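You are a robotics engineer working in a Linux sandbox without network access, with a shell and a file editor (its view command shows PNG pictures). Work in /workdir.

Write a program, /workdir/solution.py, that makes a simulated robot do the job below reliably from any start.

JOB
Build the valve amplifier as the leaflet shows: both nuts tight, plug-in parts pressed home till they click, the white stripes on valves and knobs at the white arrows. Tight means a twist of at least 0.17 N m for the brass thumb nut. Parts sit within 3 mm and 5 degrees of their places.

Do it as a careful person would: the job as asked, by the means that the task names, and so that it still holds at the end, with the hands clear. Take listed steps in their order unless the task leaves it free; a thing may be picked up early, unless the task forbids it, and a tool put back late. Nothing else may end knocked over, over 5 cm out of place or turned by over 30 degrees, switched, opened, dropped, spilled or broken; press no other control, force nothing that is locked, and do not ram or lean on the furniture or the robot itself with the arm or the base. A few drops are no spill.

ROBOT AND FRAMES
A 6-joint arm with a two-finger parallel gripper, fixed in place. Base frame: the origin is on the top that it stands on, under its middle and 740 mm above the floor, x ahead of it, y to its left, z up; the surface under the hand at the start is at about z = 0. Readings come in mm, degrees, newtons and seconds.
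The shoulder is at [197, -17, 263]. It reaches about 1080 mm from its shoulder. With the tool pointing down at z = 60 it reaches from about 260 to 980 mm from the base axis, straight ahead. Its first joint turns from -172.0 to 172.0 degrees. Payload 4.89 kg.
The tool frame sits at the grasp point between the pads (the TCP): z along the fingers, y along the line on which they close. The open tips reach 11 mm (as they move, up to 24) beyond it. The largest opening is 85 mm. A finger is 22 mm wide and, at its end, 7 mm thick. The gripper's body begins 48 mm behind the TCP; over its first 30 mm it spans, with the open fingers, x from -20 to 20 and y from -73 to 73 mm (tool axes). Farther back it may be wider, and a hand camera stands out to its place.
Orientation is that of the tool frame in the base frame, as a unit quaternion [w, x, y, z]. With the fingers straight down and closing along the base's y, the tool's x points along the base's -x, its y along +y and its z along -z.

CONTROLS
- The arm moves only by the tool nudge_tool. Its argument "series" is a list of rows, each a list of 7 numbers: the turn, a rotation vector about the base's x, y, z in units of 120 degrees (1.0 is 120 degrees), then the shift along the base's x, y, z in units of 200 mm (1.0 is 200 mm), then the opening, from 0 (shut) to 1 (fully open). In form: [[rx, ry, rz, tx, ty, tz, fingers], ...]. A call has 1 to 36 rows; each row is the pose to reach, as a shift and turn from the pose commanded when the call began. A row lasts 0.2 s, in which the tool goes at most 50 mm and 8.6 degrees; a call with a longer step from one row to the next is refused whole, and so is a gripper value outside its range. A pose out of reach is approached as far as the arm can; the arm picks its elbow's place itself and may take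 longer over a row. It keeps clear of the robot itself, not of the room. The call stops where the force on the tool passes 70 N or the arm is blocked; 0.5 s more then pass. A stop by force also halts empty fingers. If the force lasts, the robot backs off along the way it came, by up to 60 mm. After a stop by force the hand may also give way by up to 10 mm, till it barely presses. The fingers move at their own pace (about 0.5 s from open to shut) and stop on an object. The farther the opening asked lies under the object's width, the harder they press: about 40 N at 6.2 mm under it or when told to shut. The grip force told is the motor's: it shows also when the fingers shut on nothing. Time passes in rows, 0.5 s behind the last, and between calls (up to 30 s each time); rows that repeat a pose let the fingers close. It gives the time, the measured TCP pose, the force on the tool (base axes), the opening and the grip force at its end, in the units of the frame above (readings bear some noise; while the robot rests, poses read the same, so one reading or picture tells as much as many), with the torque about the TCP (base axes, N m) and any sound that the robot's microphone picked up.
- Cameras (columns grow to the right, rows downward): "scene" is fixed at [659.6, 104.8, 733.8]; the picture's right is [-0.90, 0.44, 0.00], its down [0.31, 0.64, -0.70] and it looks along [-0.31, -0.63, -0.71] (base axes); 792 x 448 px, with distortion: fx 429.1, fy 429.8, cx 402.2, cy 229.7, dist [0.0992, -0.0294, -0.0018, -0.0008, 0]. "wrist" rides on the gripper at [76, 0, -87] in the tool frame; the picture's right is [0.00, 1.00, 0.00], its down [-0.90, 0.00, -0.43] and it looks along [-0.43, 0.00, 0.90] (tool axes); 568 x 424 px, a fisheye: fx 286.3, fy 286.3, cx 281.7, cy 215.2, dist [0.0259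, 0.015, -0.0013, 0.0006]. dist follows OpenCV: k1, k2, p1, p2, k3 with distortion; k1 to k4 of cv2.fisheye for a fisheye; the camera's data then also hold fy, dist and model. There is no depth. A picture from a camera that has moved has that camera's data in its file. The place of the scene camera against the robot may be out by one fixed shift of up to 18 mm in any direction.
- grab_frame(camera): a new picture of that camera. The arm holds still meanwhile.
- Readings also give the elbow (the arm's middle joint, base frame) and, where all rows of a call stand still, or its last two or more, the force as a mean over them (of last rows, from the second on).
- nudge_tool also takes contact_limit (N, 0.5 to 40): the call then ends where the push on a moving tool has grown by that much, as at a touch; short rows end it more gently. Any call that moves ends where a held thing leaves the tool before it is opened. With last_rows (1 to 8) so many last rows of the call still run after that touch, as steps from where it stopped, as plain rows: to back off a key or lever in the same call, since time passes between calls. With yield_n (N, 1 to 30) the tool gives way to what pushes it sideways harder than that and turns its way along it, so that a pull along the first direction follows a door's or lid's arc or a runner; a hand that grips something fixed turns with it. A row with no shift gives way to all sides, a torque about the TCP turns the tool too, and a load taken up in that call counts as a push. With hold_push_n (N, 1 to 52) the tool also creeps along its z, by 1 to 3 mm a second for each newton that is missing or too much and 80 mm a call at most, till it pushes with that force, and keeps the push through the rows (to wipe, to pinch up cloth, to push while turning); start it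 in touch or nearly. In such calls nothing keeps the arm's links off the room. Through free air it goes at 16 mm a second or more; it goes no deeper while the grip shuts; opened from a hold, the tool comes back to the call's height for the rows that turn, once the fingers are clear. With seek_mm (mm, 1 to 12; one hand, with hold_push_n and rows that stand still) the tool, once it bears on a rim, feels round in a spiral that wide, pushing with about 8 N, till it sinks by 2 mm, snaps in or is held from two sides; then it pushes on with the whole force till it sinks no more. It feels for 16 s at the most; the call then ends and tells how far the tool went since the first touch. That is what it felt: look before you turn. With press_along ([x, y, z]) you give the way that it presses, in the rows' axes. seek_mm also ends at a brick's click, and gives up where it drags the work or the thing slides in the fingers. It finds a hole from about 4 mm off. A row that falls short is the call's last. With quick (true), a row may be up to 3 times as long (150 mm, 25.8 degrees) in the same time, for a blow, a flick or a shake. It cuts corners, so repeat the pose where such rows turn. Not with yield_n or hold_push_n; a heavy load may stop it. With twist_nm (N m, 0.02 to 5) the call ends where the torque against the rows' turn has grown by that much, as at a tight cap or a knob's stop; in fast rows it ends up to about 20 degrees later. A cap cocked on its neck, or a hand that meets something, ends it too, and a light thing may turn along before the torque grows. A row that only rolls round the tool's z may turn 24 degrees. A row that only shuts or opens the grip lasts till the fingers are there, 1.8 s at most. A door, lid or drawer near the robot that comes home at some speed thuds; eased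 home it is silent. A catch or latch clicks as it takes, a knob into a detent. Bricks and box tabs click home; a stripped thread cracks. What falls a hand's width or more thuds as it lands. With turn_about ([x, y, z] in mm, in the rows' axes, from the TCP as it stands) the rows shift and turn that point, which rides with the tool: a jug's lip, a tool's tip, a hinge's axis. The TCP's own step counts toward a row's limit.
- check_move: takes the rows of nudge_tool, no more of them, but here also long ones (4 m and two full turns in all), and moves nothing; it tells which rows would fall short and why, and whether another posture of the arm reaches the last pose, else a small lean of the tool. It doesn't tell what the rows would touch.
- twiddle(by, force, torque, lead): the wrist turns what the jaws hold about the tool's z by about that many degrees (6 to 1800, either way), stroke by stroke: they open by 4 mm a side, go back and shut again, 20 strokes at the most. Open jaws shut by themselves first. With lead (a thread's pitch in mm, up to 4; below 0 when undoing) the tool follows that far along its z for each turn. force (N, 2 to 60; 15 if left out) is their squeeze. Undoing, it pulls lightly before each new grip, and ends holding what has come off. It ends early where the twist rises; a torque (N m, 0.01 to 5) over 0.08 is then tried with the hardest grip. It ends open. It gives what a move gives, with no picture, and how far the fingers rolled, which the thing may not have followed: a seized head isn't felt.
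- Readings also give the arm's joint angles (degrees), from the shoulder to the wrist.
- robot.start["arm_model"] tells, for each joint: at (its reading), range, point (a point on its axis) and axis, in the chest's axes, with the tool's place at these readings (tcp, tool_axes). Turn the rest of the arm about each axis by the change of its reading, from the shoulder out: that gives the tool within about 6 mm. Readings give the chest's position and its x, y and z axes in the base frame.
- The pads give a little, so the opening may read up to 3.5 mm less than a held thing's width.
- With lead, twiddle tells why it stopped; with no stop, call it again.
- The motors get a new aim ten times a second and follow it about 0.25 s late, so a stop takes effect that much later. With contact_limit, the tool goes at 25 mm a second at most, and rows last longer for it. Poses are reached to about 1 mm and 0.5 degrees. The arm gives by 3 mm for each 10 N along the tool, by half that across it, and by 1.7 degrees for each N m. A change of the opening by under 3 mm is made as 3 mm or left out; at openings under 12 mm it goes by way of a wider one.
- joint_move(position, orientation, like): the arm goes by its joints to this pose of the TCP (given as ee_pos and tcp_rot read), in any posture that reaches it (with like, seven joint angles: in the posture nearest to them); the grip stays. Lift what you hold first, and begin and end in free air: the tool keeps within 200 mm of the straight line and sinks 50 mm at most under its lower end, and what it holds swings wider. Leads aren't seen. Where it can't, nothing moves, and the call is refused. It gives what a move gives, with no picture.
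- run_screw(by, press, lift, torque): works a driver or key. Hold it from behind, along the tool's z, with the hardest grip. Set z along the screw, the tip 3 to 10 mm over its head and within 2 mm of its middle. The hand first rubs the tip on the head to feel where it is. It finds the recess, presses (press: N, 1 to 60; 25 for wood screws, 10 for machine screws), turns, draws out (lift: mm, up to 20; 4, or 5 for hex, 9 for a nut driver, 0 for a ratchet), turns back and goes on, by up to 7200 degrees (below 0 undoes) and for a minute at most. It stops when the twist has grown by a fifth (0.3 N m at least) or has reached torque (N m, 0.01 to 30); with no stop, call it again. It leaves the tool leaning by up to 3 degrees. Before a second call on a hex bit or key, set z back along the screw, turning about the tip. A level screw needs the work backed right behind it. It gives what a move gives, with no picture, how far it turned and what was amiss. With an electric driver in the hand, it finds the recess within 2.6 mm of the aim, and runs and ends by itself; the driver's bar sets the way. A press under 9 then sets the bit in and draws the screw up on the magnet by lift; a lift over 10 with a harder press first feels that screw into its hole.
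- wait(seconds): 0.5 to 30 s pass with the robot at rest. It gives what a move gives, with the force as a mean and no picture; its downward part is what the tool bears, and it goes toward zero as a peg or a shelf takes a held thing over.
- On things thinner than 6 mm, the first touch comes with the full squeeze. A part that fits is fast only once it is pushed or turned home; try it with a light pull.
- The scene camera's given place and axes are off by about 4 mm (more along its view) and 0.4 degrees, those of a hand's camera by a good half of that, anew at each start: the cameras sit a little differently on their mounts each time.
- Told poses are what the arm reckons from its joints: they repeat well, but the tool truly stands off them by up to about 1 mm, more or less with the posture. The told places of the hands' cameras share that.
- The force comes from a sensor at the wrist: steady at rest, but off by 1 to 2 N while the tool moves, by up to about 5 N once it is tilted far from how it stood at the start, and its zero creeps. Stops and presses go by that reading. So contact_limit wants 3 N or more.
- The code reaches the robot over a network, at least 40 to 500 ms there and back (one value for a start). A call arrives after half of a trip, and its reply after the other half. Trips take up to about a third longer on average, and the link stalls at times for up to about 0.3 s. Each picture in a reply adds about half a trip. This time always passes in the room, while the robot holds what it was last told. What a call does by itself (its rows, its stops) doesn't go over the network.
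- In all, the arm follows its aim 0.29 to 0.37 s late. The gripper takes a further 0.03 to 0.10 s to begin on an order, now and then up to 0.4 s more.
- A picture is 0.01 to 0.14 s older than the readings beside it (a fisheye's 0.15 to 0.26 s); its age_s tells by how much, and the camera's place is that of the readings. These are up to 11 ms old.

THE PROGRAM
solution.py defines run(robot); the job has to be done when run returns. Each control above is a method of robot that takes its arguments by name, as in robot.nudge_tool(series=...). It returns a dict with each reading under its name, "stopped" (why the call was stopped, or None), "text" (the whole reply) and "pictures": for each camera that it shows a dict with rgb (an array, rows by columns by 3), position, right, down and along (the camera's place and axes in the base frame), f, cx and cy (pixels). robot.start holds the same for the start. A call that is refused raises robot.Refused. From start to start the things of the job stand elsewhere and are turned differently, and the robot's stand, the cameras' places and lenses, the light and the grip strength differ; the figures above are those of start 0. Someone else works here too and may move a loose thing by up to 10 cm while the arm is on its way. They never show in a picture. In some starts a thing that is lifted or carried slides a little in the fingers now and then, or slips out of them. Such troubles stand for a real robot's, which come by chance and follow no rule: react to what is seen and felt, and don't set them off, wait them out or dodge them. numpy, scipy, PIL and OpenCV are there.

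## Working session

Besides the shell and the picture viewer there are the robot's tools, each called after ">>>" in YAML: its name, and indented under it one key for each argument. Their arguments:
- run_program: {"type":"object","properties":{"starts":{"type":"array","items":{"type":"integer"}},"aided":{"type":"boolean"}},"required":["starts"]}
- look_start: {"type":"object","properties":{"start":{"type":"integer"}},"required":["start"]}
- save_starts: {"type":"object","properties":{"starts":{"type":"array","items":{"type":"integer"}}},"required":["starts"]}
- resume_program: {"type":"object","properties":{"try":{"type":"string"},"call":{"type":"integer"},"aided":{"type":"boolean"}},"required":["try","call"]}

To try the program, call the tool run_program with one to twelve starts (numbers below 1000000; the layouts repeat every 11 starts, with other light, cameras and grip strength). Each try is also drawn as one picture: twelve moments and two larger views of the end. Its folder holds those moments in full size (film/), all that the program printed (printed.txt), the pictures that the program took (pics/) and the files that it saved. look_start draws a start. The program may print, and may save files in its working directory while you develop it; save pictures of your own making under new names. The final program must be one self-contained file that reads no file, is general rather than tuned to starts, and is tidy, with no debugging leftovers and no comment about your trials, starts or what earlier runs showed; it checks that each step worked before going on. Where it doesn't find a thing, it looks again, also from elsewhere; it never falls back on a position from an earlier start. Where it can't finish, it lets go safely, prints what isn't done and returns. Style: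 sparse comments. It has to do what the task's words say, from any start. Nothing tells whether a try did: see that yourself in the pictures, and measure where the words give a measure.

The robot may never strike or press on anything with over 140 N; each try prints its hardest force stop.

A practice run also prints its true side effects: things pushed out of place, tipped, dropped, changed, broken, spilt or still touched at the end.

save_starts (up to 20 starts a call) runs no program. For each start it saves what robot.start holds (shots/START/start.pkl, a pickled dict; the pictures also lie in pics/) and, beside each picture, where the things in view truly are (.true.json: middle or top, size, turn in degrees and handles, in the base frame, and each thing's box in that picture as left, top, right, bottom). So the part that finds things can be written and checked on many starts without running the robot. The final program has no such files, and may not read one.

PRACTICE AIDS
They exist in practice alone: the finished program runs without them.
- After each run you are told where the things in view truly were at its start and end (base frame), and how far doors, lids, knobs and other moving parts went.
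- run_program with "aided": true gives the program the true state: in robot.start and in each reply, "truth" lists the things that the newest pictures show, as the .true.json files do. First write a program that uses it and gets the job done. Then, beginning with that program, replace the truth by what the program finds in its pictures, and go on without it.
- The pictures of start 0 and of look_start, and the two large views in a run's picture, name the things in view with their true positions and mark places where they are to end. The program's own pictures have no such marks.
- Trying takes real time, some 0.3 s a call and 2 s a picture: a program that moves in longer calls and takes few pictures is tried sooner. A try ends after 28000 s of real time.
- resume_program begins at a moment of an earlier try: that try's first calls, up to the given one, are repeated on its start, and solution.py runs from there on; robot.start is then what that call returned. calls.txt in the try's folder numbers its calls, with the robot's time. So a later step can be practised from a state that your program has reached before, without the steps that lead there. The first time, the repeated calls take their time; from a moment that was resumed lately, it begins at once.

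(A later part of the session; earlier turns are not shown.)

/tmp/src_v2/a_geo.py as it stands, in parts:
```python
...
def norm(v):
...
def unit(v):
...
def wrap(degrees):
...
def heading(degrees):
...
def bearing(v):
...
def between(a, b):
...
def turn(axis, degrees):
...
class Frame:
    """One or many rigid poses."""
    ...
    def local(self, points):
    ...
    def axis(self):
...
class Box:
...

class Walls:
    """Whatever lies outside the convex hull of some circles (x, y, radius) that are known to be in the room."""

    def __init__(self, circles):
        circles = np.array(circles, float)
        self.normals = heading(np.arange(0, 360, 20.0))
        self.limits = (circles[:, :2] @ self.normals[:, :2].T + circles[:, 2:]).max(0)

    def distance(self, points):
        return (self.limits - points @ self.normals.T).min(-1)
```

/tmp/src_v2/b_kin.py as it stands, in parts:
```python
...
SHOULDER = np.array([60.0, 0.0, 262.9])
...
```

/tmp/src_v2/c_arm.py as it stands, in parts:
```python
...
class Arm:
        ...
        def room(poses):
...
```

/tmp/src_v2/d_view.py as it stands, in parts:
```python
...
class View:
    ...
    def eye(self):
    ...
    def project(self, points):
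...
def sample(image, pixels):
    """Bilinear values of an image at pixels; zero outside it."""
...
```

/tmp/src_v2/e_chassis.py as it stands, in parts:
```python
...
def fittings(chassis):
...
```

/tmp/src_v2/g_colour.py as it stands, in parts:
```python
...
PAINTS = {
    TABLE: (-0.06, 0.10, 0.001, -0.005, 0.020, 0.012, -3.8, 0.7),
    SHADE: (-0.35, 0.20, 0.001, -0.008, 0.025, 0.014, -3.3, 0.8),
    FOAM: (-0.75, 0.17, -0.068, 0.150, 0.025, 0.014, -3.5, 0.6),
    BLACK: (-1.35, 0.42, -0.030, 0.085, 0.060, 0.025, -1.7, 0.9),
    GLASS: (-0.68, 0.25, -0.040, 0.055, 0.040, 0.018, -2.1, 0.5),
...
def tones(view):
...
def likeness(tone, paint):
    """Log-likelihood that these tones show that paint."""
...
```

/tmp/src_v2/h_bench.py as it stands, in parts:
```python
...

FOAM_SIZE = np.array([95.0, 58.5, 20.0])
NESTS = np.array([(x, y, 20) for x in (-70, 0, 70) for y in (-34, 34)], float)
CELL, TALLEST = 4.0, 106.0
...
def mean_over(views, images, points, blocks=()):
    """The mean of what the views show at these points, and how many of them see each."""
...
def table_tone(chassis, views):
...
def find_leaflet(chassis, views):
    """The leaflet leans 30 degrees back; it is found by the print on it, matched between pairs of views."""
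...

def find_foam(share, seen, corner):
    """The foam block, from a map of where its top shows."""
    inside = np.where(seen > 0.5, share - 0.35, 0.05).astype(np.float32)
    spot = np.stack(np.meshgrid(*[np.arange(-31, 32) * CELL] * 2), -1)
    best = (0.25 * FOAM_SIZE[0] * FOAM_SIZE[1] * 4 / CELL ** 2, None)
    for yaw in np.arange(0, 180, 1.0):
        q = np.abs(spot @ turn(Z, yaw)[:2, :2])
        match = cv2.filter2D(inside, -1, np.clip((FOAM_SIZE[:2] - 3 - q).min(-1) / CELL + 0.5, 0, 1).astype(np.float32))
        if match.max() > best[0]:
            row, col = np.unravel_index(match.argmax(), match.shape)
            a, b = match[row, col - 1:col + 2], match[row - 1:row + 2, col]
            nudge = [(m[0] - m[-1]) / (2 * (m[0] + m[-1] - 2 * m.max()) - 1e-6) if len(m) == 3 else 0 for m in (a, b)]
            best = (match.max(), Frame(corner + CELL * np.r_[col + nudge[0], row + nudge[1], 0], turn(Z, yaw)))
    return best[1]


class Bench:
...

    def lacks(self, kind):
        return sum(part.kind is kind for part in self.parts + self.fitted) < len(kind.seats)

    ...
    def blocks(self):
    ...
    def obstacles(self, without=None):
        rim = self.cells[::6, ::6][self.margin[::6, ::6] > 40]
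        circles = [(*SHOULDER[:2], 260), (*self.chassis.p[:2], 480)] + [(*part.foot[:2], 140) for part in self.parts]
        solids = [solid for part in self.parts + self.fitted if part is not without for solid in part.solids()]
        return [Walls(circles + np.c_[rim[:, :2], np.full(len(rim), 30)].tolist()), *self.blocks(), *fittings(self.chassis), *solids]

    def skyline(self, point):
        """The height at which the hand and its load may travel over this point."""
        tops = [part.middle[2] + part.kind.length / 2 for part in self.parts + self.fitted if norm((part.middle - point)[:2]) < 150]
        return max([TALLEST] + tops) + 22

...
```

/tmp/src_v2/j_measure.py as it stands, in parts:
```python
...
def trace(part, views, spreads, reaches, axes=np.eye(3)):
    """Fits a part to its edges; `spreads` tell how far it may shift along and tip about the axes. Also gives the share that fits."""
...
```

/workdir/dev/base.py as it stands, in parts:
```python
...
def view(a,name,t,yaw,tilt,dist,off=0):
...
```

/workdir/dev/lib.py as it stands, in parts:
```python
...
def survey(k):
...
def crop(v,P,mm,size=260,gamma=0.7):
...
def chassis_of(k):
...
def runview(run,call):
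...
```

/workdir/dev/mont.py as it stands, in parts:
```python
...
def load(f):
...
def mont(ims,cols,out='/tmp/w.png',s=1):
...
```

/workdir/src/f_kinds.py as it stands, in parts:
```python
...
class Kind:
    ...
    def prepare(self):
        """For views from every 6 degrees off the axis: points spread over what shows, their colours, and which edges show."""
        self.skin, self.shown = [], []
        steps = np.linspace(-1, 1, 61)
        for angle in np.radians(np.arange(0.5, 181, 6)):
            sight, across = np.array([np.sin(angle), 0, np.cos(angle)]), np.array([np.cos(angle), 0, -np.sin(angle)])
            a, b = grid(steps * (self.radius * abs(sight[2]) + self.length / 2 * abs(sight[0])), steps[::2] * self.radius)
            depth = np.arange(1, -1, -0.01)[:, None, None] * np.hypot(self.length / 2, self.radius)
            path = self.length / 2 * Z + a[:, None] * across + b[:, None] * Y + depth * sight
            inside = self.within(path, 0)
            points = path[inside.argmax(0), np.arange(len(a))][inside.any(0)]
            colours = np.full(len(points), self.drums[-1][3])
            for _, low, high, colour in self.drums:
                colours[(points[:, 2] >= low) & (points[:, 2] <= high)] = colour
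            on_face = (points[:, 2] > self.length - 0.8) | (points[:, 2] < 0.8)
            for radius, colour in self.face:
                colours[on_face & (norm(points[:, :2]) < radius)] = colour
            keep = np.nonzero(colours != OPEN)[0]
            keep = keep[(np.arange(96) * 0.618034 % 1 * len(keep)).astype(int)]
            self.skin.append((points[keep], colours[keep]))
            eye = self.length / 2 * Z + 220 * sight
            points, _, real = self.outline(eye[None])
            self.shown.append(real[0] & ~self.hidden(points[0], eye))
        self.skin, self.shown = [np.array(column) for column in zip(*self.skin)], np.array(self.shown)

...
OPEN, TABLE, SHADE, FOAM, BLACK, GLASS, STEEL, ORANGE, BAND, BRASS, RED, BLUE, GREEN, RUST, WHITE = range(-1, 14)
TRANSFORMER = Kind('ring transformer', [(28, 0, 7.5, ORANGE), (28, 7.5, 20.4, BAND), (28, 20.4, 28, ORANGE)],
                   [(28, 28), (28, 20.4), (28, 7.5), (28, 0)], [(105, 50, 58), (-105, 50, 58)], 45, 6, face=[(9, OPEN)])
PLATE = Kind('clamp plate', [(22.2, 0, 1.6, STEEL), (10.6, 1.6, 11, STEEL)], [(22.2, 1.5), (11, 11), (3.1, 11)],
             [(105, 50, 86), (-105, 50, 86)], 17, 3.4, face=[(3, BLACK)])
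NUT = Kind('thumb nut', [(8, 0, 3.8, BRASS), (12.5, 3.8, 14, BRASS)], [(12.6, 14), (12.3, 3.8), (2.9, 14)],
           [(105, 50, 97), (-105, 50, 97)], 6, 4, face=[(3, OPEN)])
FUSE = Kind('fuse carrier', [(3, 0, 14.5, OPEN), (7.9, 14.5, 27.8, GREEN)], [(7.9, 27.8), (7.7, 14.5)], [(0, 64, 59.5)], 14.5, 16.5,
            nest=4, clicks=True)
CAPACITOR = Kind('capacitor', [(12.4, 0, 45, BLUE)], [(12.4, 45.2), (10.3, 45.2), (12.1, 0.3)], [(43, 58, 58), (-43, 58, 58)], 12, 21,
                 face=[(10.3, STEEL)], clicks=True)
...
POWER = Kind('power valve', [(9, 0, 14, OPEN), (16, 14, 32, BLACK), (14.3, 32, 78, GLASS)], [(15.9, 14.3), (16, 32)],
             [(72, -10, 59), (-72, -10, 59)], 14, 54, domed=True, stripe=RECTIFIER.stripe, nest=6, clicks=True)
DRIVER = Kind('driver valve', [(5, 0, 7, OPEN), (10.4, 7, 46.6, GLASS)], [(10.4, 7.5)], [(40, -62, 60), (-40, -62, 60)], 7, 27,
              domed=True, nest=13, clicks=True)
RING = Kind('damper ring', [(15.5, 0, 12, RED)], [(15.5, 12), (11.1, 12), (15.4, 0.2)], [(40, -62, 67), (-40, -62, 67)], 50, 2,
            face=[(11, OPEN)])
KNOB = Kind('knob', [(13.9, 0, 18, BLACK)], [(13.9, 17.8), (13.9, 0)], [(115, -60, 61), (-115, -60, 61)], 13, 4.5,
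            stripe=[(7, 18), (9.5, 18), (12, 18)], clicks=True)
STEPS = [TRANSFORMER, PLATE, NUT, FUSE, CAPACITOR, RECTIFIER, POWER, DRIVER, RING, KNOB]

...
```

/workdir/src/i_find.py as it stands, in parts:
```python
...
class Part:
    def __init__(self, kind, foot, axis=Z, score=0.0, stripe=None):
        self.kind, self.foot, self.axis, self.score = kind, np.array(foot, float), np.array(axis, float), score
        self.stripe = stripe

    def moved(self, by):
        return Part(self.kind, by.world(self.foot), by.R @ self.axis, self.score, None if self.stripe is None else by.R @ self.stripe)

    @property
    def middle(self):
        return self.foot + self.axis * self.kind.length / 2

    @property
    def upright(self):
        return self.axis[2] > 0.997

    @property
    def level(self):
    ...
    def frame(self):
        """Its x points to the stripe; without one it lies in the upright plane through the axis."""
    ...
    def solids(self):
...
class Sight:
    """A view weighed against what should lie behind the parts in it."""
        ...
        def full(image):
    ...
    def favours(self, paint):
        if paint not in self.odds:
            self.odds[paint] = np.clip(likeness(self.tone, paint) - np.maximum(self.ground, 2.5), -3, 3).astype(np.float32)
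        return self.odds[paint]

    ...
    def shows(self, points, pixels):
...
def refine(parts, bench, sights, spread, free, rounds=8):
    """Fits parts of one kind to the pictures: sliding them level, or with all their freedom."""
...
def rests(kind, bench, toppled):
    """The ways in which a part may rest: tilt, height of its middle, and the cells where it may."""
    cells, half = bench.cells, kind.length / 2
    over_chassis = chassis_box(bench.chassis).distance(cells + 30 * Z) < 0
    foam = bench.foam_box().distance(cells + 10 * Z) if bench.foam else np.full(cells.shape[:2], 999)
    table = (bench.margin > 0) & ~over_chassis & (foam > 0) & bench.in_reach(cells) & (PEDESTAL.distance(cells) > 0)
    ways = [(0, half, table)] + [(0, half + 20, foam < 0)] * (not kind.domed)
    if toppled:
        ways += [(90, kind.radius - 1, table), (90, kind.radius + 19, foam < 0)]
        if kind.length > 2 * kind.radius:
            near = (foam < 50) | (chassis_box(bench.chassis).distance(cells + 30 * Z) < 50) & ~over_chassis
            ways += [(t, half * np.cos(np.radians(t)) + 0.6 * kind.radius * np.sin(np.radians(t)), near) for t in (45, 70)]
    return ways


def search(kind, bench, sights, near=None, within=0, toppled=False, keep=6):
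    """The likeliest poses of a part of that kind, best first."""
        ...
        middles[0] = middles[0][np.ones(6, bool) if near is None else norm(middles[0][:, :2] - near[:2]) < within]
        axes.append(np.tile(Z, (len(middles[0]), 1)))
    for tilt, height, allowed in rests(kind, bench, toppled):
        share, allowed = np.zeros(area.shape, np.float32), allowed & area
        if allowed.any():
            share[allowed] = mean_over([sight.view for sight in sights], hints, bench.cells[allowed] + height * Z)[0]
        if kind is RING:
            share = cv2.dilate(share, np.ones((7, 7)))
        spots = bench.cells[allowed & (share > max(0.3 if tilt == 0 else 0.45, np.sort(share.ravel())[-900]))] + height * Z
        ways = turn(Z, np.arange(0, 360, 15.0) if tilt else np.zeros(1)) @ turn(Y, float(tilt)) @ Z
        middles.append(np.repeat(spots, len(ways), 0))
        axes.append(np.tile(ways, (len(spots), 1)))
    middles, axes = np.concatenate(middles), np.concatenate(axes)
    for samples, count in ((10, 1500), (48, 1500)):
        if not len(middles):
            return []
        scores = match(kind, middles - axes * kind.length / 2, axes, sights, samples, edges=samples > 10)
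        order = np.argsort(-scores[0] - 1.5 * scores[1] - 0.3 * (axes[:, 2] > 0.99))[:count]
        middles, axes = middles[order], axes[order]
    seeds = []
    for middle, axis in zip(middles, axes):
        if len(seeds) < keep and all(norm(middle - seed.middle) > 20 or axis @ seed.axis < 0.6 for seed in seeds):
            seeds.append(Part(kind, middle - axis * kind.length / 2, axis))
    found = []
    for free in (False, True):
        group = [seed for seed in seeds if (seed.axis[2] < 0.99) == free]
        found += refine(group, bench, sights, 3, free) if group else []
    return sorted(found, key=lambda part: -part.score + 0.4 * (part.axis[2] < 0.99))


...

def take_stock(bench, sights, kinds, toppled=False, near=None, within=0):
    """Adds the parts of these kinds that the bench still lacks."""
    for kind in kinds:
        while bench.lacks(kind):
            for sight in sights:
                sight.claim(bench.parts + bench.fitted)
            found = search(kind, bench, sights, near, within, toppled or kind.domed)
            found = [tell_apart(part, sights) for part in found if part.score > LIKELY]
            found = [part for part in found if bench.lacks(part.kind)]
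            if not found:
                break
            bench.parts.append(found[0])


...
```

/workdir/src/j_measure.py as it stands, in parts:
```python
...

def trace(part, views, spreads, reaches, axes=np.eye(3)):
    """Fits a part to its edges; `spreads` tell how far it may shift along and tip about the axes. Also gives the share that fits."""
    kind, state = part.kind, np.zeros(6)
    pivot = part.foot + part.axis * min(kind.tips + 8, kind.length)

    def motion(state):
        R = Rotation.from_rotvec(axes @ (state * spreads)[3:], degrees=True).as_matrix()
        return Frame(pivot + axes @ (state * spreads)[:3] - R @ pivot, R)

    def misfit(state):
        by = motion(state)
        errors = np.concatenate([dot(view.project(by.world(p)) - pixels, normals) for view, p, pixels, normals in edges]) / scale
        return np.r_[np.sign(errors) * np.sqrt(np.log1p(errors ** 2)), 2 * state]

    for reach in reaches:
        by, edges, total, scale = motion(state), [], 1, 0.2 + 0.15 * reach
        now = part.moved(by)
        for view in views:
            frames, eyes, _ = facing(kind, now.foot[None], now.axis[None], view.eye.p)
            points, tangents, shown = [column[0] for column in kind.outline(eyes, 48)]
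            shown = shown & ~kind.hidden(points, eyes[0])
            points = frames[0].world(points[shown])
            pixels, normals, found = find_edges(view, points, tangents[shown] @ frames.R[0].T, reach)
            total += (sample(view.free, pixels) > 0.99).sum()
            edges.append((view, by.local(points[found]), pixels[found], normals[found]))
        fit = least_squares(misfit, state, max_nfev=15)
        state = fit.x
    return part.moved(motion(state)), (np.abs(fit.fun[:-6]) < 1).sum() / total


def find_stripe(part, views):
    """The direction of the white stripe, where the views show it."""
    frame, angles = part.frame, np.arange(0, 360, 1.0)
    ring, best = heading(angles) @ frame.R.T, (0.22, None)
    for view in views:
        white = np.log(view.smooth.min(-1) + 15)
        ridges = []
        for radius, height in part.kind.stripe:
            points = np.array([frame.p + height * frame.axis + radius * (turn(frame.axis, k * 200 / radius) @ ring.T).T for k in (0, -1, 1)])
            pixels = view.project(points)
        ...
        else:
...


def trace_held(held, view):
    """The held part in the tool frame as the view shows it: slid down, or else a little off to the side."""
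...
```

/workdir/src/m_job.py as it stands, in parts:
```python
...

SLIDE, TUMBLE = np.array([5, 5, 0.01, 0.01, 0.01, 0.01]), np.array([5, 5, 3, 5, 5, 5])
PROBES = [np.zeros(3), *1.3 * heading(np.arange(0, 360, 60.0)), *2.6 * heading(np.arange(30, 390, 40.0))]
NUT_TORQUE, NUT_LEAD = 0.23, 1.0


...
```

View /tmp/w.png

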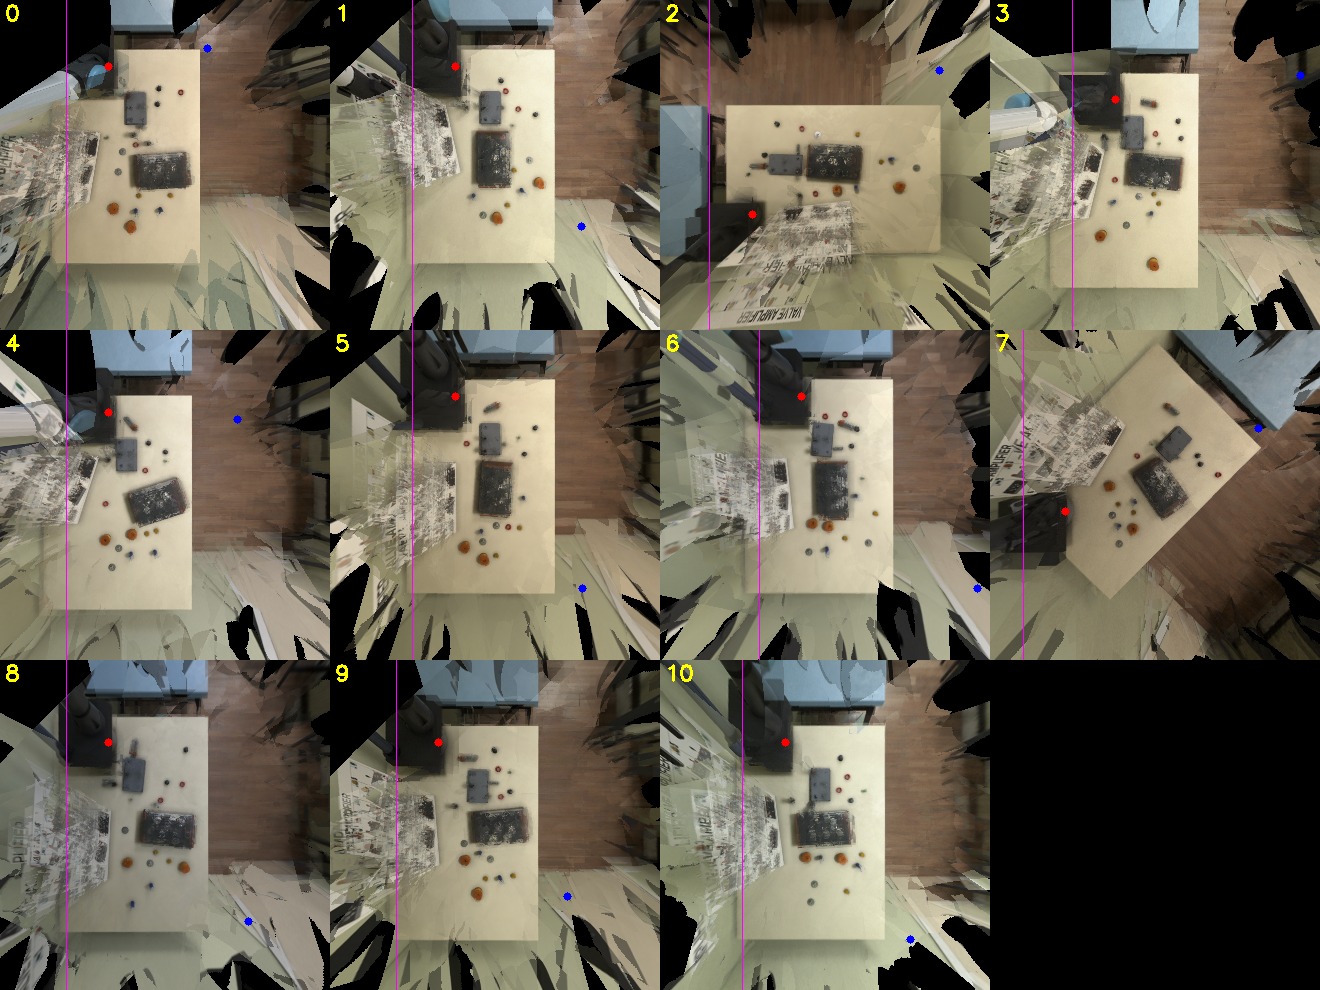

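```bash
cd /workdir; python3 - <<'E'
s=open('src/h_bench.py').read()
i=s.index('def find_foam'); j=s.index('    def lacks(self')
new='''def find_oblong(evidence, corner, half, weigh):
    """The score and pose of an oblong on a map; `weigh` rates the map's cells by how far inside the oblong they lie."""
    reach = int(np.hypot(*half) / CELL) + 8
    spot, best = np.stack(np.meshgrid(*[np.arange(-reach, reach + 1) * CELL] * 2), -1), (-np.inf, None)
    for yaw in np.arange(0, 180, 1.0):
        depth = (half - np.abs(spot @ turn(Z, yaw)[:2, :2])).min(-1)
        match = cv2.filter2D(np.float32(evidence), -1, np.float32(weigh(depth)), borderType=cv2.BORDER_CONSTANT)
        if match.max() > best[0]:
            row, col = np.unravel_index(match.argmax(), match.shape)
            a, b = match[row, col - 1:col + 2], match[row - 1:row + 2, col]
            nudge = [(m[0] - m[-1]) / (2 * (m[0] + m[-1] - 2 * m.max()) - 1e-6) if len(m) == 3 else 0 for m in (a, b)]
            best = (match.max(), Frame(corner + CELL * np.r_[col + nudge[0], row + nudge[1], 0], turn(Z, yaw)))
    return best


class Bench:
    """What is known of the table and the things on it."""

    def __init__(self, chassis, views):
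        self.chassis, self.parts, self.fitted, self.foam = chassis, [], [], None
        self.tone, self.leaflet = table_tone(chassis, views), find_leaflet(chassis, views)
        corner, ticks = chassis.p - [920, 920, 0], np.arange(0, 1840, CELL)
        self.cells = corner + np.stack([*np.meshgrid(ticks, ticks), np.zeros((len(ticks),) * 2)], -1)
        paints = [np.argmax([likeness(tone, paint) for paint in PAINTS] + [np.full(tone.shape[:2], 3.0)], 0)
                  for tone in (tones(view) - self.tone for view in views)]
        share, seen = mean_over(views, [np.float32(paint <= SHADE) for paint in paints], self.cells, self.blocks())
        _, self.table = find_oblong((share - 0.5) * (seen > 0.5), corner, TABLE_SIZE,
                                    lambda depth: np.interp(depth, [-30, -8, 8, 30], [0, -1, 1, 0.03]))
        self.margin = self.inland(self.cells)
        share, seen = mean_over(views, [np.float32(paint == FOAM) for paint in paints], self.cells + 20 * Z, self.blocks())
        score, foam = find_oblong(np.where(seen > 0.5, share * (self.margin > 0) * (seen > 1.5) - 0.35, 0.05), corner, FOAM_SIZE[:2] - 3,
                                  lambda depth: np.clip(depth / CELL + 0.5, 0, 1))
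        self.foam = foam if score > FOAM_SIZE[0] * FOAM_SIZE[1] / CELL ** 2 else None

    @staticmethod
    def in_reach(points):
        return norm(points[..., :2] - SHOULDER[:2]) < 1150

    def inland(self, points):
        """How far these points lie from the table's edge."""
        return (TABLE_SIZE - np.abs(self.table.local(points)[..., :2])).min(-1)

    def walls(self):
        """A wall stands behind the table and the leaflet, and one may stand near either end."""
        front = np.sign(self.leaflet.frame.R[:, 0] @ self.table.R[:, 1]) if self.leaflet else 0
        low, high = (-TABLE_SIZE[1] + 20 - 500 * (front < 0), TABLE_SIZE[1] - 20 + 500 * (front > 0))
        along = self.table.local(SHOULDER)[0]
        return Walls(Box(self.table, (min(-TABLE_SIZE[0] - 20, along - 280), low, -3000), (max(TABLE_SIZE[0] + 20, along + 280), high, 3000)))

'''
s=s[:i]+new+s[j:]
s=s.replace("FOAM_SIZE = np.array([95.0, 58.5, 20.0])","TABLE_SIZE, FOAM_SIZE = np.array([650.0, 450.0]), np.array([95.0, 58.5, 20.0])")
i=s.index("        rim = self.cells[::6"); j=s.index("    def skyline")
s=s[:i]+'''        solids = [solid for part in self.parts + self.fitted if part is not without for solid in part.solids()]
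        return [self.walls(), *self.blocks(), *fittings(self.chassis), *solids]

'''+s[j:]
open('src/h_bench.py','w').write(s)
s=open('src/a_geo.py').read()
i=s.index('class Walls')
s=s[:i]+'''class Walls:
    """Whatever lies outside all of some solids."""

    def __init__(self, *rooms):
        self.rooms = rooms

    def distance(self, points):
        return -np.min([room.distance(points) for room in self.rooms], 0)


'''
open('src/a_geo.py','w').write(s)
E
cat > /tmp/e2.py <<'E'
exec(open('/workdir/dev/lib.py').read())
def log(*a): pass
ims=[]
for k in range(11):
    st,V,T=survey(k); F=chassis_of(k); t0=time.time(); B=Bench(F,V)
    print(k,B.table.p,bearing(B.table.R[:,0]),'sh',B.table.local(SHOULDER),'ch',B.table.local(F.p),B.foam.p,bearing(B.foam.R[:,0]),B.walls().distance(SHOULDER),time.time()-t0)
    pickle.dump({a:b for a,b in B.__dict__.items()},open(f'/tmp/bench{k}.pkl','wb')) if 0 else 0
    t=np.arange(-1000,1000,2000/330); c=np.round(F.p/100)*100; P=c+np.stack([*np.meshgrid(t,t[::-1]),np.zeros((len(t),)*2)],-1)
    C=np.array([np.where((sample(v.free,v.project(P))>0.99)[...,None]&(v.eye.local(P)[...,2:]>0),sample(v.image,v.project(P)),np.nan) for v in V])
    im=np.nan_to_num(np.nanmedian(C,0)).astype(np.uint8).copy()
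    im[np.abs(B.inland(P))<3.2]=(255,0,255); im[np.abs(B.walls().distance(P))<3.2]=(255,0,0)
    ims.append(im)
mont(ims,4)
E
python3 /tmp/e2.py 2>&1 | grep -v Warn
```

```text
  im=np.nan_to_num(np.nanmedian(C,0)).astype(np.uint8).copy()
0 [ 154.24 -559.02    0.  ] 89.99999999999999 sh [559.02  94.24 262.9 ] ch [ -68.39 -217.64    0.  ] [ 222.88 -266.88    0.  ] 88.0 280.0 12.973999500274658
1 [ 202.7  -556.19    0.  ] 89.99999999999999 sh [556.19 142.7  262.9 ] ch [  4.9  -80.05   0.  ] [ 274.47 -259.09    0.  ] 88.0 280.0 14.031890392303467
2 [553.37 205.54   0.  ] 0.0 sh [-493.37 -205.54  262.9 ] ch [ -5.95 109.39   0.  ] [264.19 303.94   0.  ] 178.0 224.4615681940561 13.335190057754517
3 [ 102.73 -502.41    0.  ] 89.99999999999999 sh [502.41  42.73 262.9 ] ch [  65.38 -199.92    0.  ] [ 175.42 -213.63    0.  ] 89.00000000000001 280.0 15.124084711074829
4 [ 103.7  -556.64    0.  ] 89.99999999999999 sh [556.64  43.7  262.9 ] ch [  22.44 -246.47    0.  ] [ 173.82 -265.43    0.  ] 88.0 280.0 14.187464714050293
5 [ 205.95 -554.19    0.  ] 89.99999999999999 sh [554.19 145.95 262.9 ] ch [  0.41 -91.97   0.  ] [ 271.78 -265.61    0.  ] 91.0 280.0 13.71489405632019
6 [ 156.1  -557.56    0.  ] 89.99999999999999 sh [557.56  96.1  262.9 ] ch [ -0.45 -86.87   0.  ] [ 189.57 -276.28    0.  ] 86.0 280.0 11.50035810470581
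7 [454.17 239.24   0.  ] 45.00000000000001 sh [-447.88  109.55  262.9 ] ch [  52.49 -188.68    0.  ] [708.87 399.74   0.  ] 46.0 280.0 10.378414392471313
8 [ 204.18 -505.99    0.  ] 89.99999999999999 sh [505.99 144.18 262.9 ] ch [ -17.99 -207.13    0.  ] [ 215.52 -206.13    0.  ] 85.0 280.00000000000006 11.166096687316895
9 [ 204.17 -556.81    0.  ] 89.99999999999999 sh [556.81 144.17 262.9 ] ch [  56.6  -220.11    0.  ] [ 299.06 -272.21    0.  ] 88.0 280.0 11.270385026931763
10 [ 206.97 -552.03    0.  ] 89.99999999999999 sh [552.03 146.97 262.9 ] ch [ 30.31 -78.53   0.  ] [ 271.99 -266.11    0.  ] 88.0 280.0 11.205055475234985
```

View /tmp/w.png

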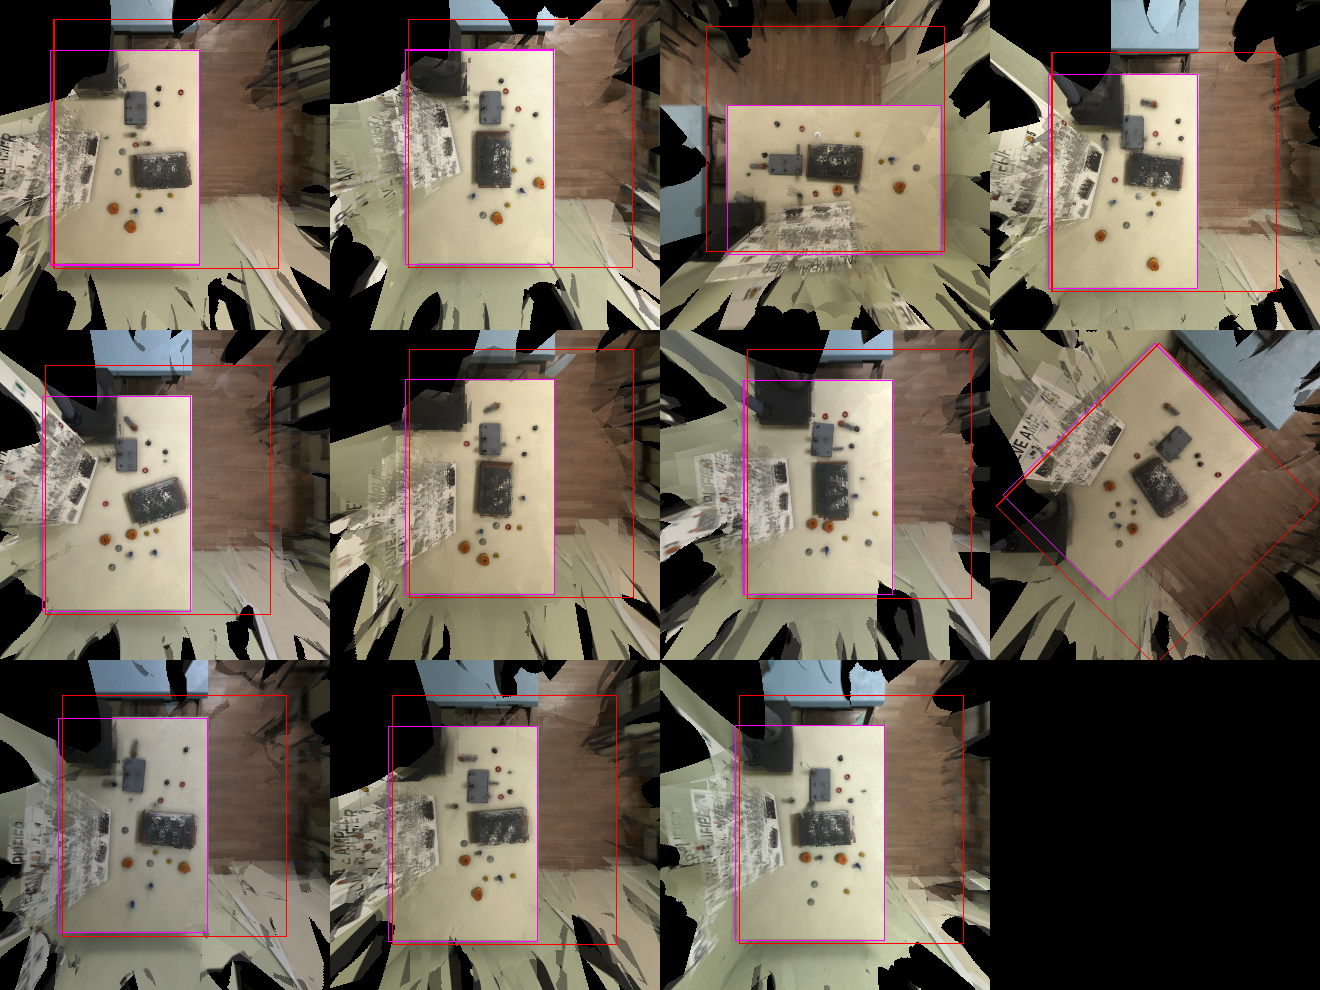

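```bash
cd /workdir; python3 - <<'E'
exec(open('dev/lib.py').read())
ims=[]
def calls(run,tag): return [int(l.split('#')[1].split()[0]) for l in open(f'runs/{run}/printed.txt') if tag in l]
def looks(run): return [l['call'] for l in json.load(open(f'runs/{run}/looks.json'))]
for run,cs,P,mm in (('016_start0',calls('016_start0','PHOTO side thumb')[:3],[432,-388,12],22),('016_start0',calls('016_start0','PHOTO side knob')[:3],[408,-269,14],24),
   ('016_start0',looks('016_start0')[-3:],[413,-267,9],24),('016_start1',calls('016_start1','PHOTO down')[:3],[502,-446,6],34),('016_start1',looks('016_start1')[-3:],[83,-804,12],34),
   ('016_start11',calls('016_start11','PHOTO side fuse')[:3],[432,-388,8],20),('016_start11',calls('016_start11','PHOTO side driv')[:3],[451,-288,10],36),('016_start12',calls('016_start12','PHOTO side ring')[:3],[488,-448,28],42)):
    for c in cs: ims.append(crop(runview(run,c),P,mm,215)[0])
mont(ims,6)
E
```

```text
(no output)
```

View /tmp/w.png

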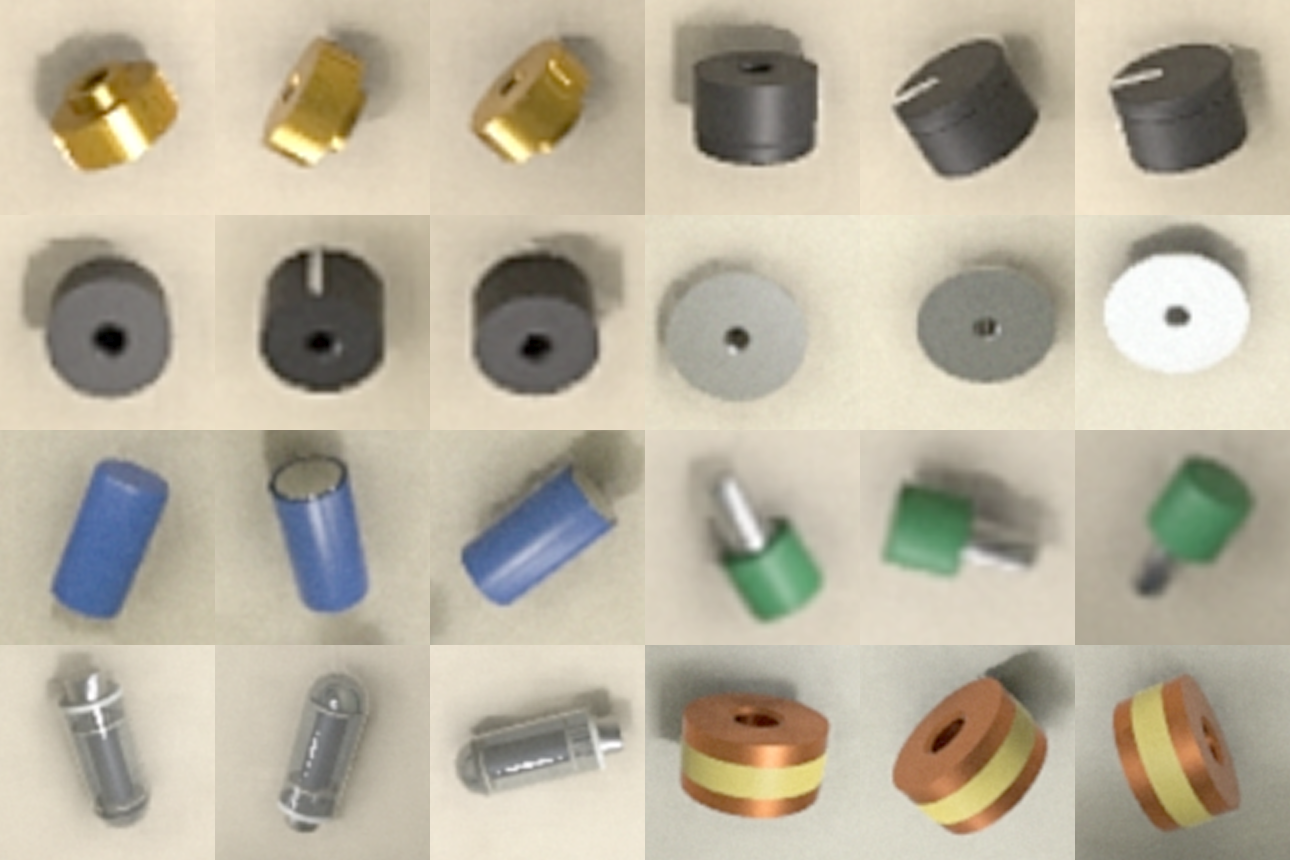

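```bash
cd /workdir; python3 - <<'E'
def sub(f,pairs):
    s=open(f).read()
    for a,b in pairs:
        assert a in s,(f,a)
        s=s.replace(a,b)
    open(f,'w').write(s)
sub('src/f_kinds.py',[
("""            on_face = (points[:, 2] > self.length - 0.8) | (points[:, 2] < 0.8)
            for radius, colour in self.face:
                colours[on_face & (norm(points[:, :2]) < radius)] = colour
""","""            for radius, colour in self.face:
                on_face = (points[:, 2] > self.length - 0.8) | (points[:, 2] < 0.8) & (colour != STEEL)
                colours[on_face & (norm(points[:, :2]) < radius)] = colour
"""),
("[(22.2, 1.5), (11, 11), (3.1, 11)]","[(22.2, 1.5), (11, 11), (3.1, 11), (3.1, 0)]"),
("[(12.6, 14), (12.3, 3.8), (2.9, 14)]","[(12.6, 14), (12.3, 3.8), (2.9, 14), (8, 0), (2.9, 0)]"),
("""[(3, 0, 14.5, OPEN), (7.9, 14.5, 27.8, GREEN)], [(7.9, 27.8), (7.7, 14.5)], [(0, 64, 59.5)], 14.5, 16.5,
            nest=4""","""[(3.5, 0, 14.5, STEEL), (7.9, 14.5, 27.8, GREEN)], [(7.9, 27.8), (7.7, 14.5), (3.5, 0)],
            [(0, 64, 59.5)], 14.5, 16.5, nest=4"""),
("[(15.5, 12), (11.1, 12), (15.4, 0.2)], [(40, -62, 67), (-40, -62, 67)], 50, 2,\n            face","[(15.5, 12), (11.1, 12), (15.4, 0.2), (11.1, 0)],\n            [(40, -62, 67), (-40, -62, 67)], 50, 2, face"),
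("[(13.9, 17.8), (13.9, 0)]","[(13.9, 17.8), (13.9, 0), (3.2, 0)]"),
("STEPS = [","TWO_WAY = (TRANSFORMER, RING)\nSTEPS = ["),
])
sub('src/i_find.py',[
("""    @property
    def middle(self):""","""    def reversed(self):
        return Part(self.kind, self.foot + self.axis * self.kind.length, -self.axis, self.score)

    @property
    def middle(self):"""),
("""            self.odds[paint] = np.clip(likeness(self.tone, paint) - np.maximum(self.ground, 2.5), -3, 3).astype(np.float32)
""","""            like = likeness(self.tone, paint)
            if paint == STEEL:
                like = np.maximum(like, np.where(self.tone[..., 0] > 0.08, likeness(self.tone, WHITE), -99))
            self.odds[paint] = np.clip(like - np.maximum(self.ground, 2.5), -3, 3).astype(np.float32)
"""),
("""        if kind.length > 2 * kind.radius:
""","""        if not kind.domed and kind not in TWO_WAY:
            ways += [(180, half, table), (180, half + 20, foam < 0)]
        if kind.length > 2 * kind.radius:
"""),
("max(0.3 if tilt == 0 else 0.45,","max(0.45 if tilt % 180 else 0.3,"),
("np.arange(0, 360, 15.0) if tilt else np.zeros(1)","np.arange(0, 360, 15.0) if tilt % 180 else np.zeros(1)"),
("- 0.3 * (axes[:, 2] > 0.99))[:count]","- 0.3 * (np.abs(axes[:, 2]) > 0.99))[:count]"),
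("if (seed.axis[2] < 0.99) == free]","if seed.level != free]"),
("""    return sorted(found, key=lambda part: -part.score + 0.4 * (part.axis[2] < 0.99))
""","""    return sorted(found, key=oddness)


def oddness(part):
    \"\"\"Ranks poses: a tilted one has to fit the pictures better than a level one, and a nearly level one far better.\"\"\"
    return -part.score + 0.1 * (part.axis[2] < 0) + (not part.level) * (0.4 + 0.5 * (abs(part.axis[2]) > 0.9))
"""),
("""def take_stock(bench, sights, kinds, toppled=False, near=None, within=0):
    \"\"\"Adds the parts of these kinds that the bench still lacks.\"\"\"
    for kind in kinds:
""","""def take_stock(bench, sights, kinds, near=None, within=0):
    \"\"\"Adds the parts of these kinds that the bench still lacks; among many kinds, the standing ones first.\"\"\"
    for toppled, kind in [(False, kind) for kind in kinds if len(kinds) > 1] + [(True, kind) for kind in kinds]:
"""),
("""            found = [part for part in found if bench.lacks(part.kind)]
""","""            found = [part for part in found if bench.lacks(part.kind)
                     and not any(part.kind is ghost.kind and norm(part.middle - ghost.middle) < 12 for ghost in bench.ghosts)]
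"""),
])
sub('src/h_bench.py',[("self.chassis, self.parts, self.fitted, self.foam = chassis, [], [], None","self.chassis, self.parts, self.fitted, self.ghosts, self.foam = chassis, [], [], [], None")])
s=open('src/j_measure.py').read()
i=s.index('def find_stripe'); j=s.index('def trace_held')
s=s[:i]+'''def stripe_in(part, view):
    """How plainly this view shows the white stripe, and its direction."""
    frame, angles = part.frame, np.arange(0, 360, 1.0)
    ring, white, ridges = heading(angles) @ frame.R.T, np.log(view.smooth.min(-1) + 15), []
    for radius, height in part.kind.stripe:
        points = np.array([frame.p + height * frame.axis + radius * (turn(frame.axis, k * 200 / radius) @ ring.T).T for k in (0, -1, 1)])
        pixels = view.project(points)
        levels = sample(white, pixels)
        ridges.append((levels[0] - levels[1:].max(0)) * (sample(view.free, pixels).min(0) > 0.99))
    sight = unit(view.eye.p - frame.p - 20 * frame.axis)
    if part.kind.domed:
        plain = np.clip((ring @ unit(sight - frame.axis * (sight @ frame.axis)) - 0.3) / 0.5, 0, 1) * (between(sight, frame.axis) > 24)
    else:
        plain = sight @ frame.axis > 0.15
    strength = np.min(ridges, 0) * plain
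    level = np.mean(ridges, 0) * (np.abs(wrap(angles - strength.argmax())) < 14)
    return strength.max(), unit(np.maximum(level - 0.3 * level.max(), 0) @ ring)


def find_stripe(part, views):
    """The direction of the white stripe, or None; in each view it is taken from the middle that this view shows."""
    seen = [stripe_in(trace(part, [view], SLIDE / 3, (2, 1.5))[0], view) for view in views]
    strength, best = max(seen, key=lambda entry: entry[0])
    return unit(sum(weight ** 2 * way for weight, way in seen if weight > 0.15 and between(way, best) < 10)) if strength > 0.22 else None


def reconsider(part, bench, sights):
    """The pose that close views show, among all those that a part at this place may have."""
    kind = part.kind
    rivals = search(kind, bench, sights, part.middle, 25, True) + refine([part], bench, sights, 1.5, True)
    part = min([part, *rivals], key=oddness)
    if kind in TWO_WAY:
        return part.reversed() if part.axis[2] < 0 else part
    if kind is KNOB:
        def shows_top(knob):
            plain = max(stripe_in(knob, sight.view)[0] for sight in sights)
            return plain - 0.25 * max(unit(sight.eye - knob.middle) @ knob.axis for sight in sights)
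        return max((part, part.reversed()), key=shows_top)
    return min([part, *refine([part.reversed()], bench, sights, 2, not part.level)], key=oddness)


'''+s[j:]
s=s.replace("def trace(part,","SLIDE, TUMBLE = np.array([5, 5, 0.01, 0.01, 0.01, 0.01]), np.array([5, 5, 3, 5, 5, 5])\n\n\ndef trace(part,")
open('src/j_measure.py','w').write(s)
sub('src/m_job.py',[("SLIDE, TUMBLE = np.array([5, 5, 0.01, 0.01, 0.01, 0.01]), np.array([5, 5, 3, 5, 5, 5])\n","")])
E
cat > /tmp/e3.py <<'E'
exec(open('/workdir/dev/lib.py').read())
def log(*a): pass
import copyreg
def bench(k):
    st,V,T=survey(k); F=chassis_of(k); return Bench(F,V),V,T
def calls(run,tag): return [int(l.split('#')[1].split()[0]) for l in open(f'/workdir/runs/{run}/printed.txt') if tag in l]
def looks(run): return [l['call'] for l in json.load(open(f'/workdir/runs/{run}/looks.json'))]
def sh(p): return f'{p.kind.name[:5]} {p.middle.round(1)} {p.axis.round(2)} s{p.score:.1f}'
if __name__=='__main__':
  Bs={k:bench(k)[0] for k in (0,1,2,3)}
  for run,k,kind,cs,P in (('016_start0',0,NUT,calls('016_start0','PHOTO side thumb'),[432,-388,12]),('016_start0',0,KNOB,calls('016_start0','PHOTO side knob'),[408,-269,14]),
   ('016_start0',0,KNOB,looks('016_start0')[-3:],[413,-267,9]),('016_start1',1,PLATE,calls('016_start1','PHOTO down'),[502,-446,6]),('016_start1',1,CAPACITOR,looks('016_start1')[-3:],[83,-804,12]),
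   ('016_start11',0,FUSE,calls('016_start11','PHOTO side fuse'),[432,-388,8]),('016_start11',0,DRIVER,calls('016_start11','PHOTO side driv'),[451,-288,10]),('016_start12',1,TRANSFORMER,calls('016_start12','PHOTO side ring'),[488,-448,28]),
   ('015_start13',2,FUSE,[271,273,276],[31,243,14]),('015_start3',3,NUT,[293,295,298],[290,-642,7]),
   ('016_start0',0,KNOB,[73,76],[351,-237,9]),('016_start12',1,POWER,[102,104],[132,-257,46]),('016_start1',1,PLATE,[44,47],[506,-573,6]),('016_start1',1,CAPACITOR,[72,75],[457,-752,23]),('016_start0',0,NUT,[44,47],[429,-784,7]),('016_start11',0,FUSE,[44,47],[51,-439,14]),('016_start11',0,DRIVER,[75,78],[255,-374,29])):
    B=Bs[k]; V=[runview(run,c) for c in cs]; B.tone=table_tone(B.chassis,V+[runview(run,c) for c in looks(run)[1:12]]); S=[Sight(v,B) for v in V]; P=np.array(P,float)
    t0=time.time(); F=search(kind,B,S[-2:],P,60,True); t1=time.time()
    g=F[0]; out=sh(g)
    for n in (2,3):
        if n>len(S): break
        g=refine([g],B,S[:n],2.5,not g.level)[0]; g=reconsider(g,B,S[:n]); g,share=trace(g,V[:n],SLIDE if g.level else TUMBLE,(3,1.5)); out+=f' | {sh(g)[6:]} {share:.2f}'
    print(out,f'{t1-t0:.1f} {time.time()-t1:.1f}', '\n       rivals',[f'{p.axis[2]:.2f}:{p.score:.1f}' for p in search(kind,B,S[:2],P,25,True)], bearing(find_stripe(g,V)) if kind.stripe and g.upright else '')
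E
python3 /tmp/e3.py
```

```text
thumb [ 431.9 -389.2   11.4] [ 0.86 -0.5  -0.11] s3.4 | [ 431.2 -388.4    9.7] [ 0.87 -0.5  -0.01] s3.3 0.46 | [ 434.8 -389.8    7.1] [-0.88  0.44  0.15] s2.9 0.50 0.8 1.0 
       rivals ['-0.22:2.8', '0.15:2.7', '-0.20:2.8', '1.00:1.4', '-1.00:1.4', '-0.19:1.4'] 
knob [ 409.2 -267.5   12.7] [ 0.45 -0.89  0.1 ] s5.7 |  409.4 -268.5   10.4] [ 0.54 -0.84  0.08] s5.9 0.56 |  409.8 -268.3   10.5] [ 0.52 -0.85  0.08] s6.2 0.64 0.7 1.2 
       rivals ['0.04:5.8', '1.00:4.9', '-0.03:5.4', '0.11:4.6', '0.94:4.9', '-1.00:3.9'] 
knob [ 414.8 -267.6    9. ] [0. 0. 1.] s7.1 |  412.3 -267.8    7.1] [-0.01  0.01 -1.  ] s6.5 0.54 |  413.9 -269.     9. ] [ 0.  0. -1.] s6.2 0.39 0.3 1.1 
       rivals ['1.00:6.0', '-1.00:5.7', '0.69:5.0', '0.67:4.7', '0.81:4.6', '0.01:4.4'] 
clamp [ 497.8 -448.2    5.5] [ 0.  0. -1.] s1.8 | [ 497.4 -449.1    5.5] [-0. -0. -1.] s3.7 0.35 | [ 497.3 -452.     5.5] [-0. -0. -1.] s3.8 0.31 0.6 1.2 
       rivals ['-1.00:3.7', '1.00:3.2', '-0.17:3.5', '-0.46:3.3', '-0.42:2.7', '-0.40:2.5'] 
capac [  82.8 -805.7   10.4] [ 0.98  0.17 -0.01] s3.9 | [  83.  -803.5    8.6] [-0.99 -0.17  0.03] s3.4 0.51 | [  83.6 -805.     8.6] [-0.98 -0.18  0.02] s3.5 0.51 0.8 1.2 
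       rivals ['-0.02:3.4', '0.01:2.7', '-1.00:0.9', '-1.00:0.6', '1.00:0.5', '1.00:0.5'] 
fuse  [ 431.  -388.4    8.5] [ 0.85 -0.52 -0.04] s4.4 | [ 432.9 -388.8    7.1] [ 0.87 -0.49  0.04] s3.7 0.43 | [ 432.7 -388.     6.8] [ 0.89 -0.45  0.04] s4.0 0.40 0.8 1.1 
       rivals ['0.04:3.7', '0.28:2.5', '-0.07:2.3', '0.03:2.0', '-1.00:1.3', '1.00:0.7'] 
drive [ 449.5 -288.8    9.8] [ 0.73 -0.69  0.01] s4.9 | [ 450.8 -287.8    7.8] [ 0.73 -0.69  0.03] s5.6 0.52 | [ 451.  -287.9    8. ] [ 0.72 -0.7   0.04] s5.5 0.52 0.8 1.1 
       rivals ['0.01:5.6', '-0.05:4.7', '1.00:3.0', '-0.06:3.2', '-0.01:3.0', '1.00:1.8'] 
ring  [ 486.5 -448.4   26.9] [ 0.5  -0.87  0.05] s2.9 | [ 488.9 -447.7   26.1] [ 0.46 -0.89  0.02] s3.5 0.43 | [ 488.2 -446.7   27.1] [ 0.49 -0.87  0.01] s2.7 0.30 0.9 1.2 
       rivals ['0.02:3.5', '-0.02:3.5', '-0.03:3.4', '1.00:0.2', '-0.71:0.6', '-0.01:-0.3'] 
fuse  [ 38.3 244.4  13.9] [ 0.  0. -1.] s4.5 | [ 38.6 244.7  14.4] [ 0.02 -0.   -1.  ] s5.5 0.70 | [ 38.4 244.8  14.6] [ 0.01 -0.   -1.  ] s5.3 0.70 0.3 0.9 
       rivals ['-1.00:5.4', '0.28:3.5', '0.20:2.7', '1.00:1.5', '0.11:1.9', '0.17:1.9'] 
thumb [ 290.  -641.8    7. ] [ 0.  0. -1.] s4.2 | [ 291.1 -640.7    7.5] [-0.04  0.05  1.  ] s3.0 0.33 | [ 290.2 -641.4    7. ] [ 0. -0.  1.] s3.1 0.38 0.3 1.0 
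       rivals ['1.00:3.0', '0.99:3.4', '-1.00:2.6', '0.58:1.5', '-0.47:1.5', '-0.55:1.4'] 
knob [ 352.7 -235.8    9. ] [0. 0. 1.] s4.9 |  351.9 -235.9    7. ] [-0.01  0.04  1.  ] s5.5 0.33 0.3 0.5 
       rivals ['1.00:4.9', '0.32:4.0', '-1.00:3.7', '0.32:3.9', '0.24:3.8', '0.00:3.7'] -11.448286844985835
power [ 133.3 -253.7   46.2] [0. 0. 1.] s4.9 | [ 133.3 -253.5   45.2] [0.01 0.01 1.  ] s5.0 0.44 0.9 0.6 
       rivals ['1.00:4.9', '-0.02:1.9', '0.11:1.7', '-0.09:1.2', '-0.14:-0.6', '0.23:-0.7'] -103.75234422247352
clamp [ 505.2 -572.9    5.5] [0. 0. 1.] s4.4 | [ 505.2 -573.5    5.3] [-0.  0.  1.] s4.4 0.51 0.3 0.5 
       rivals ['1.00:4.4', '-1.00:2.5', '-0.28:1.7', '0.17:1.1', '-0.24:0.6', '-1.00:0.2'] 
capac [ 456.2 -751.5   22.5] [0. 0. 1.] s5.7 | [ 456.5 -751.9   22.4] [-0.01  0.01  1.  ] s5.7 0.63 0.4 0.5 
       rivals ['1.00:5.7', '-1.00:4.6', '0.05:2.5', '1.00:1.8', '-0.23:1.8', '-0.02:1.7'] 
thumb [ 428.5 -785.     7. ] [0. 0. 1.] s4.9 | [ 428.5 -785.1    7. ] [0.01 0.01 1.  ] s5.0 0.44 0.4 0.5 
       rivals ['1.00:4.9', '1.00:4.3', '-1.00:3.5', '-0.91:3.6', '0.01:2.8', '0.04:2.3'] 
fuse  [  50.4 -439.    13.9] [0. 0. 1.] s3.4 | [  51.  -438.3   15.5] [0.02 0.01 1.  ] s4.3 0.44 0.3 0.4 
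       rivals ['1.00:3.4', '0.56:2.6', '0.87:1.2', '-1.00:0.6', '-0.10:0.2', '0.10:0.1'] 
drive [ 254.1 -374.    28.5] [0. 0. 1.] s5.2 | [ 254.2 -373.9   28.1] [-0.02 -0.01  1.  ] s5.4 0.52 0.4 0.4 
       rivals ['1.00:5.2', '0.58:2.5', '0.33:2.4', '1.00:1.6', '-0.02:1.7', '0.53:1.6'] 
```

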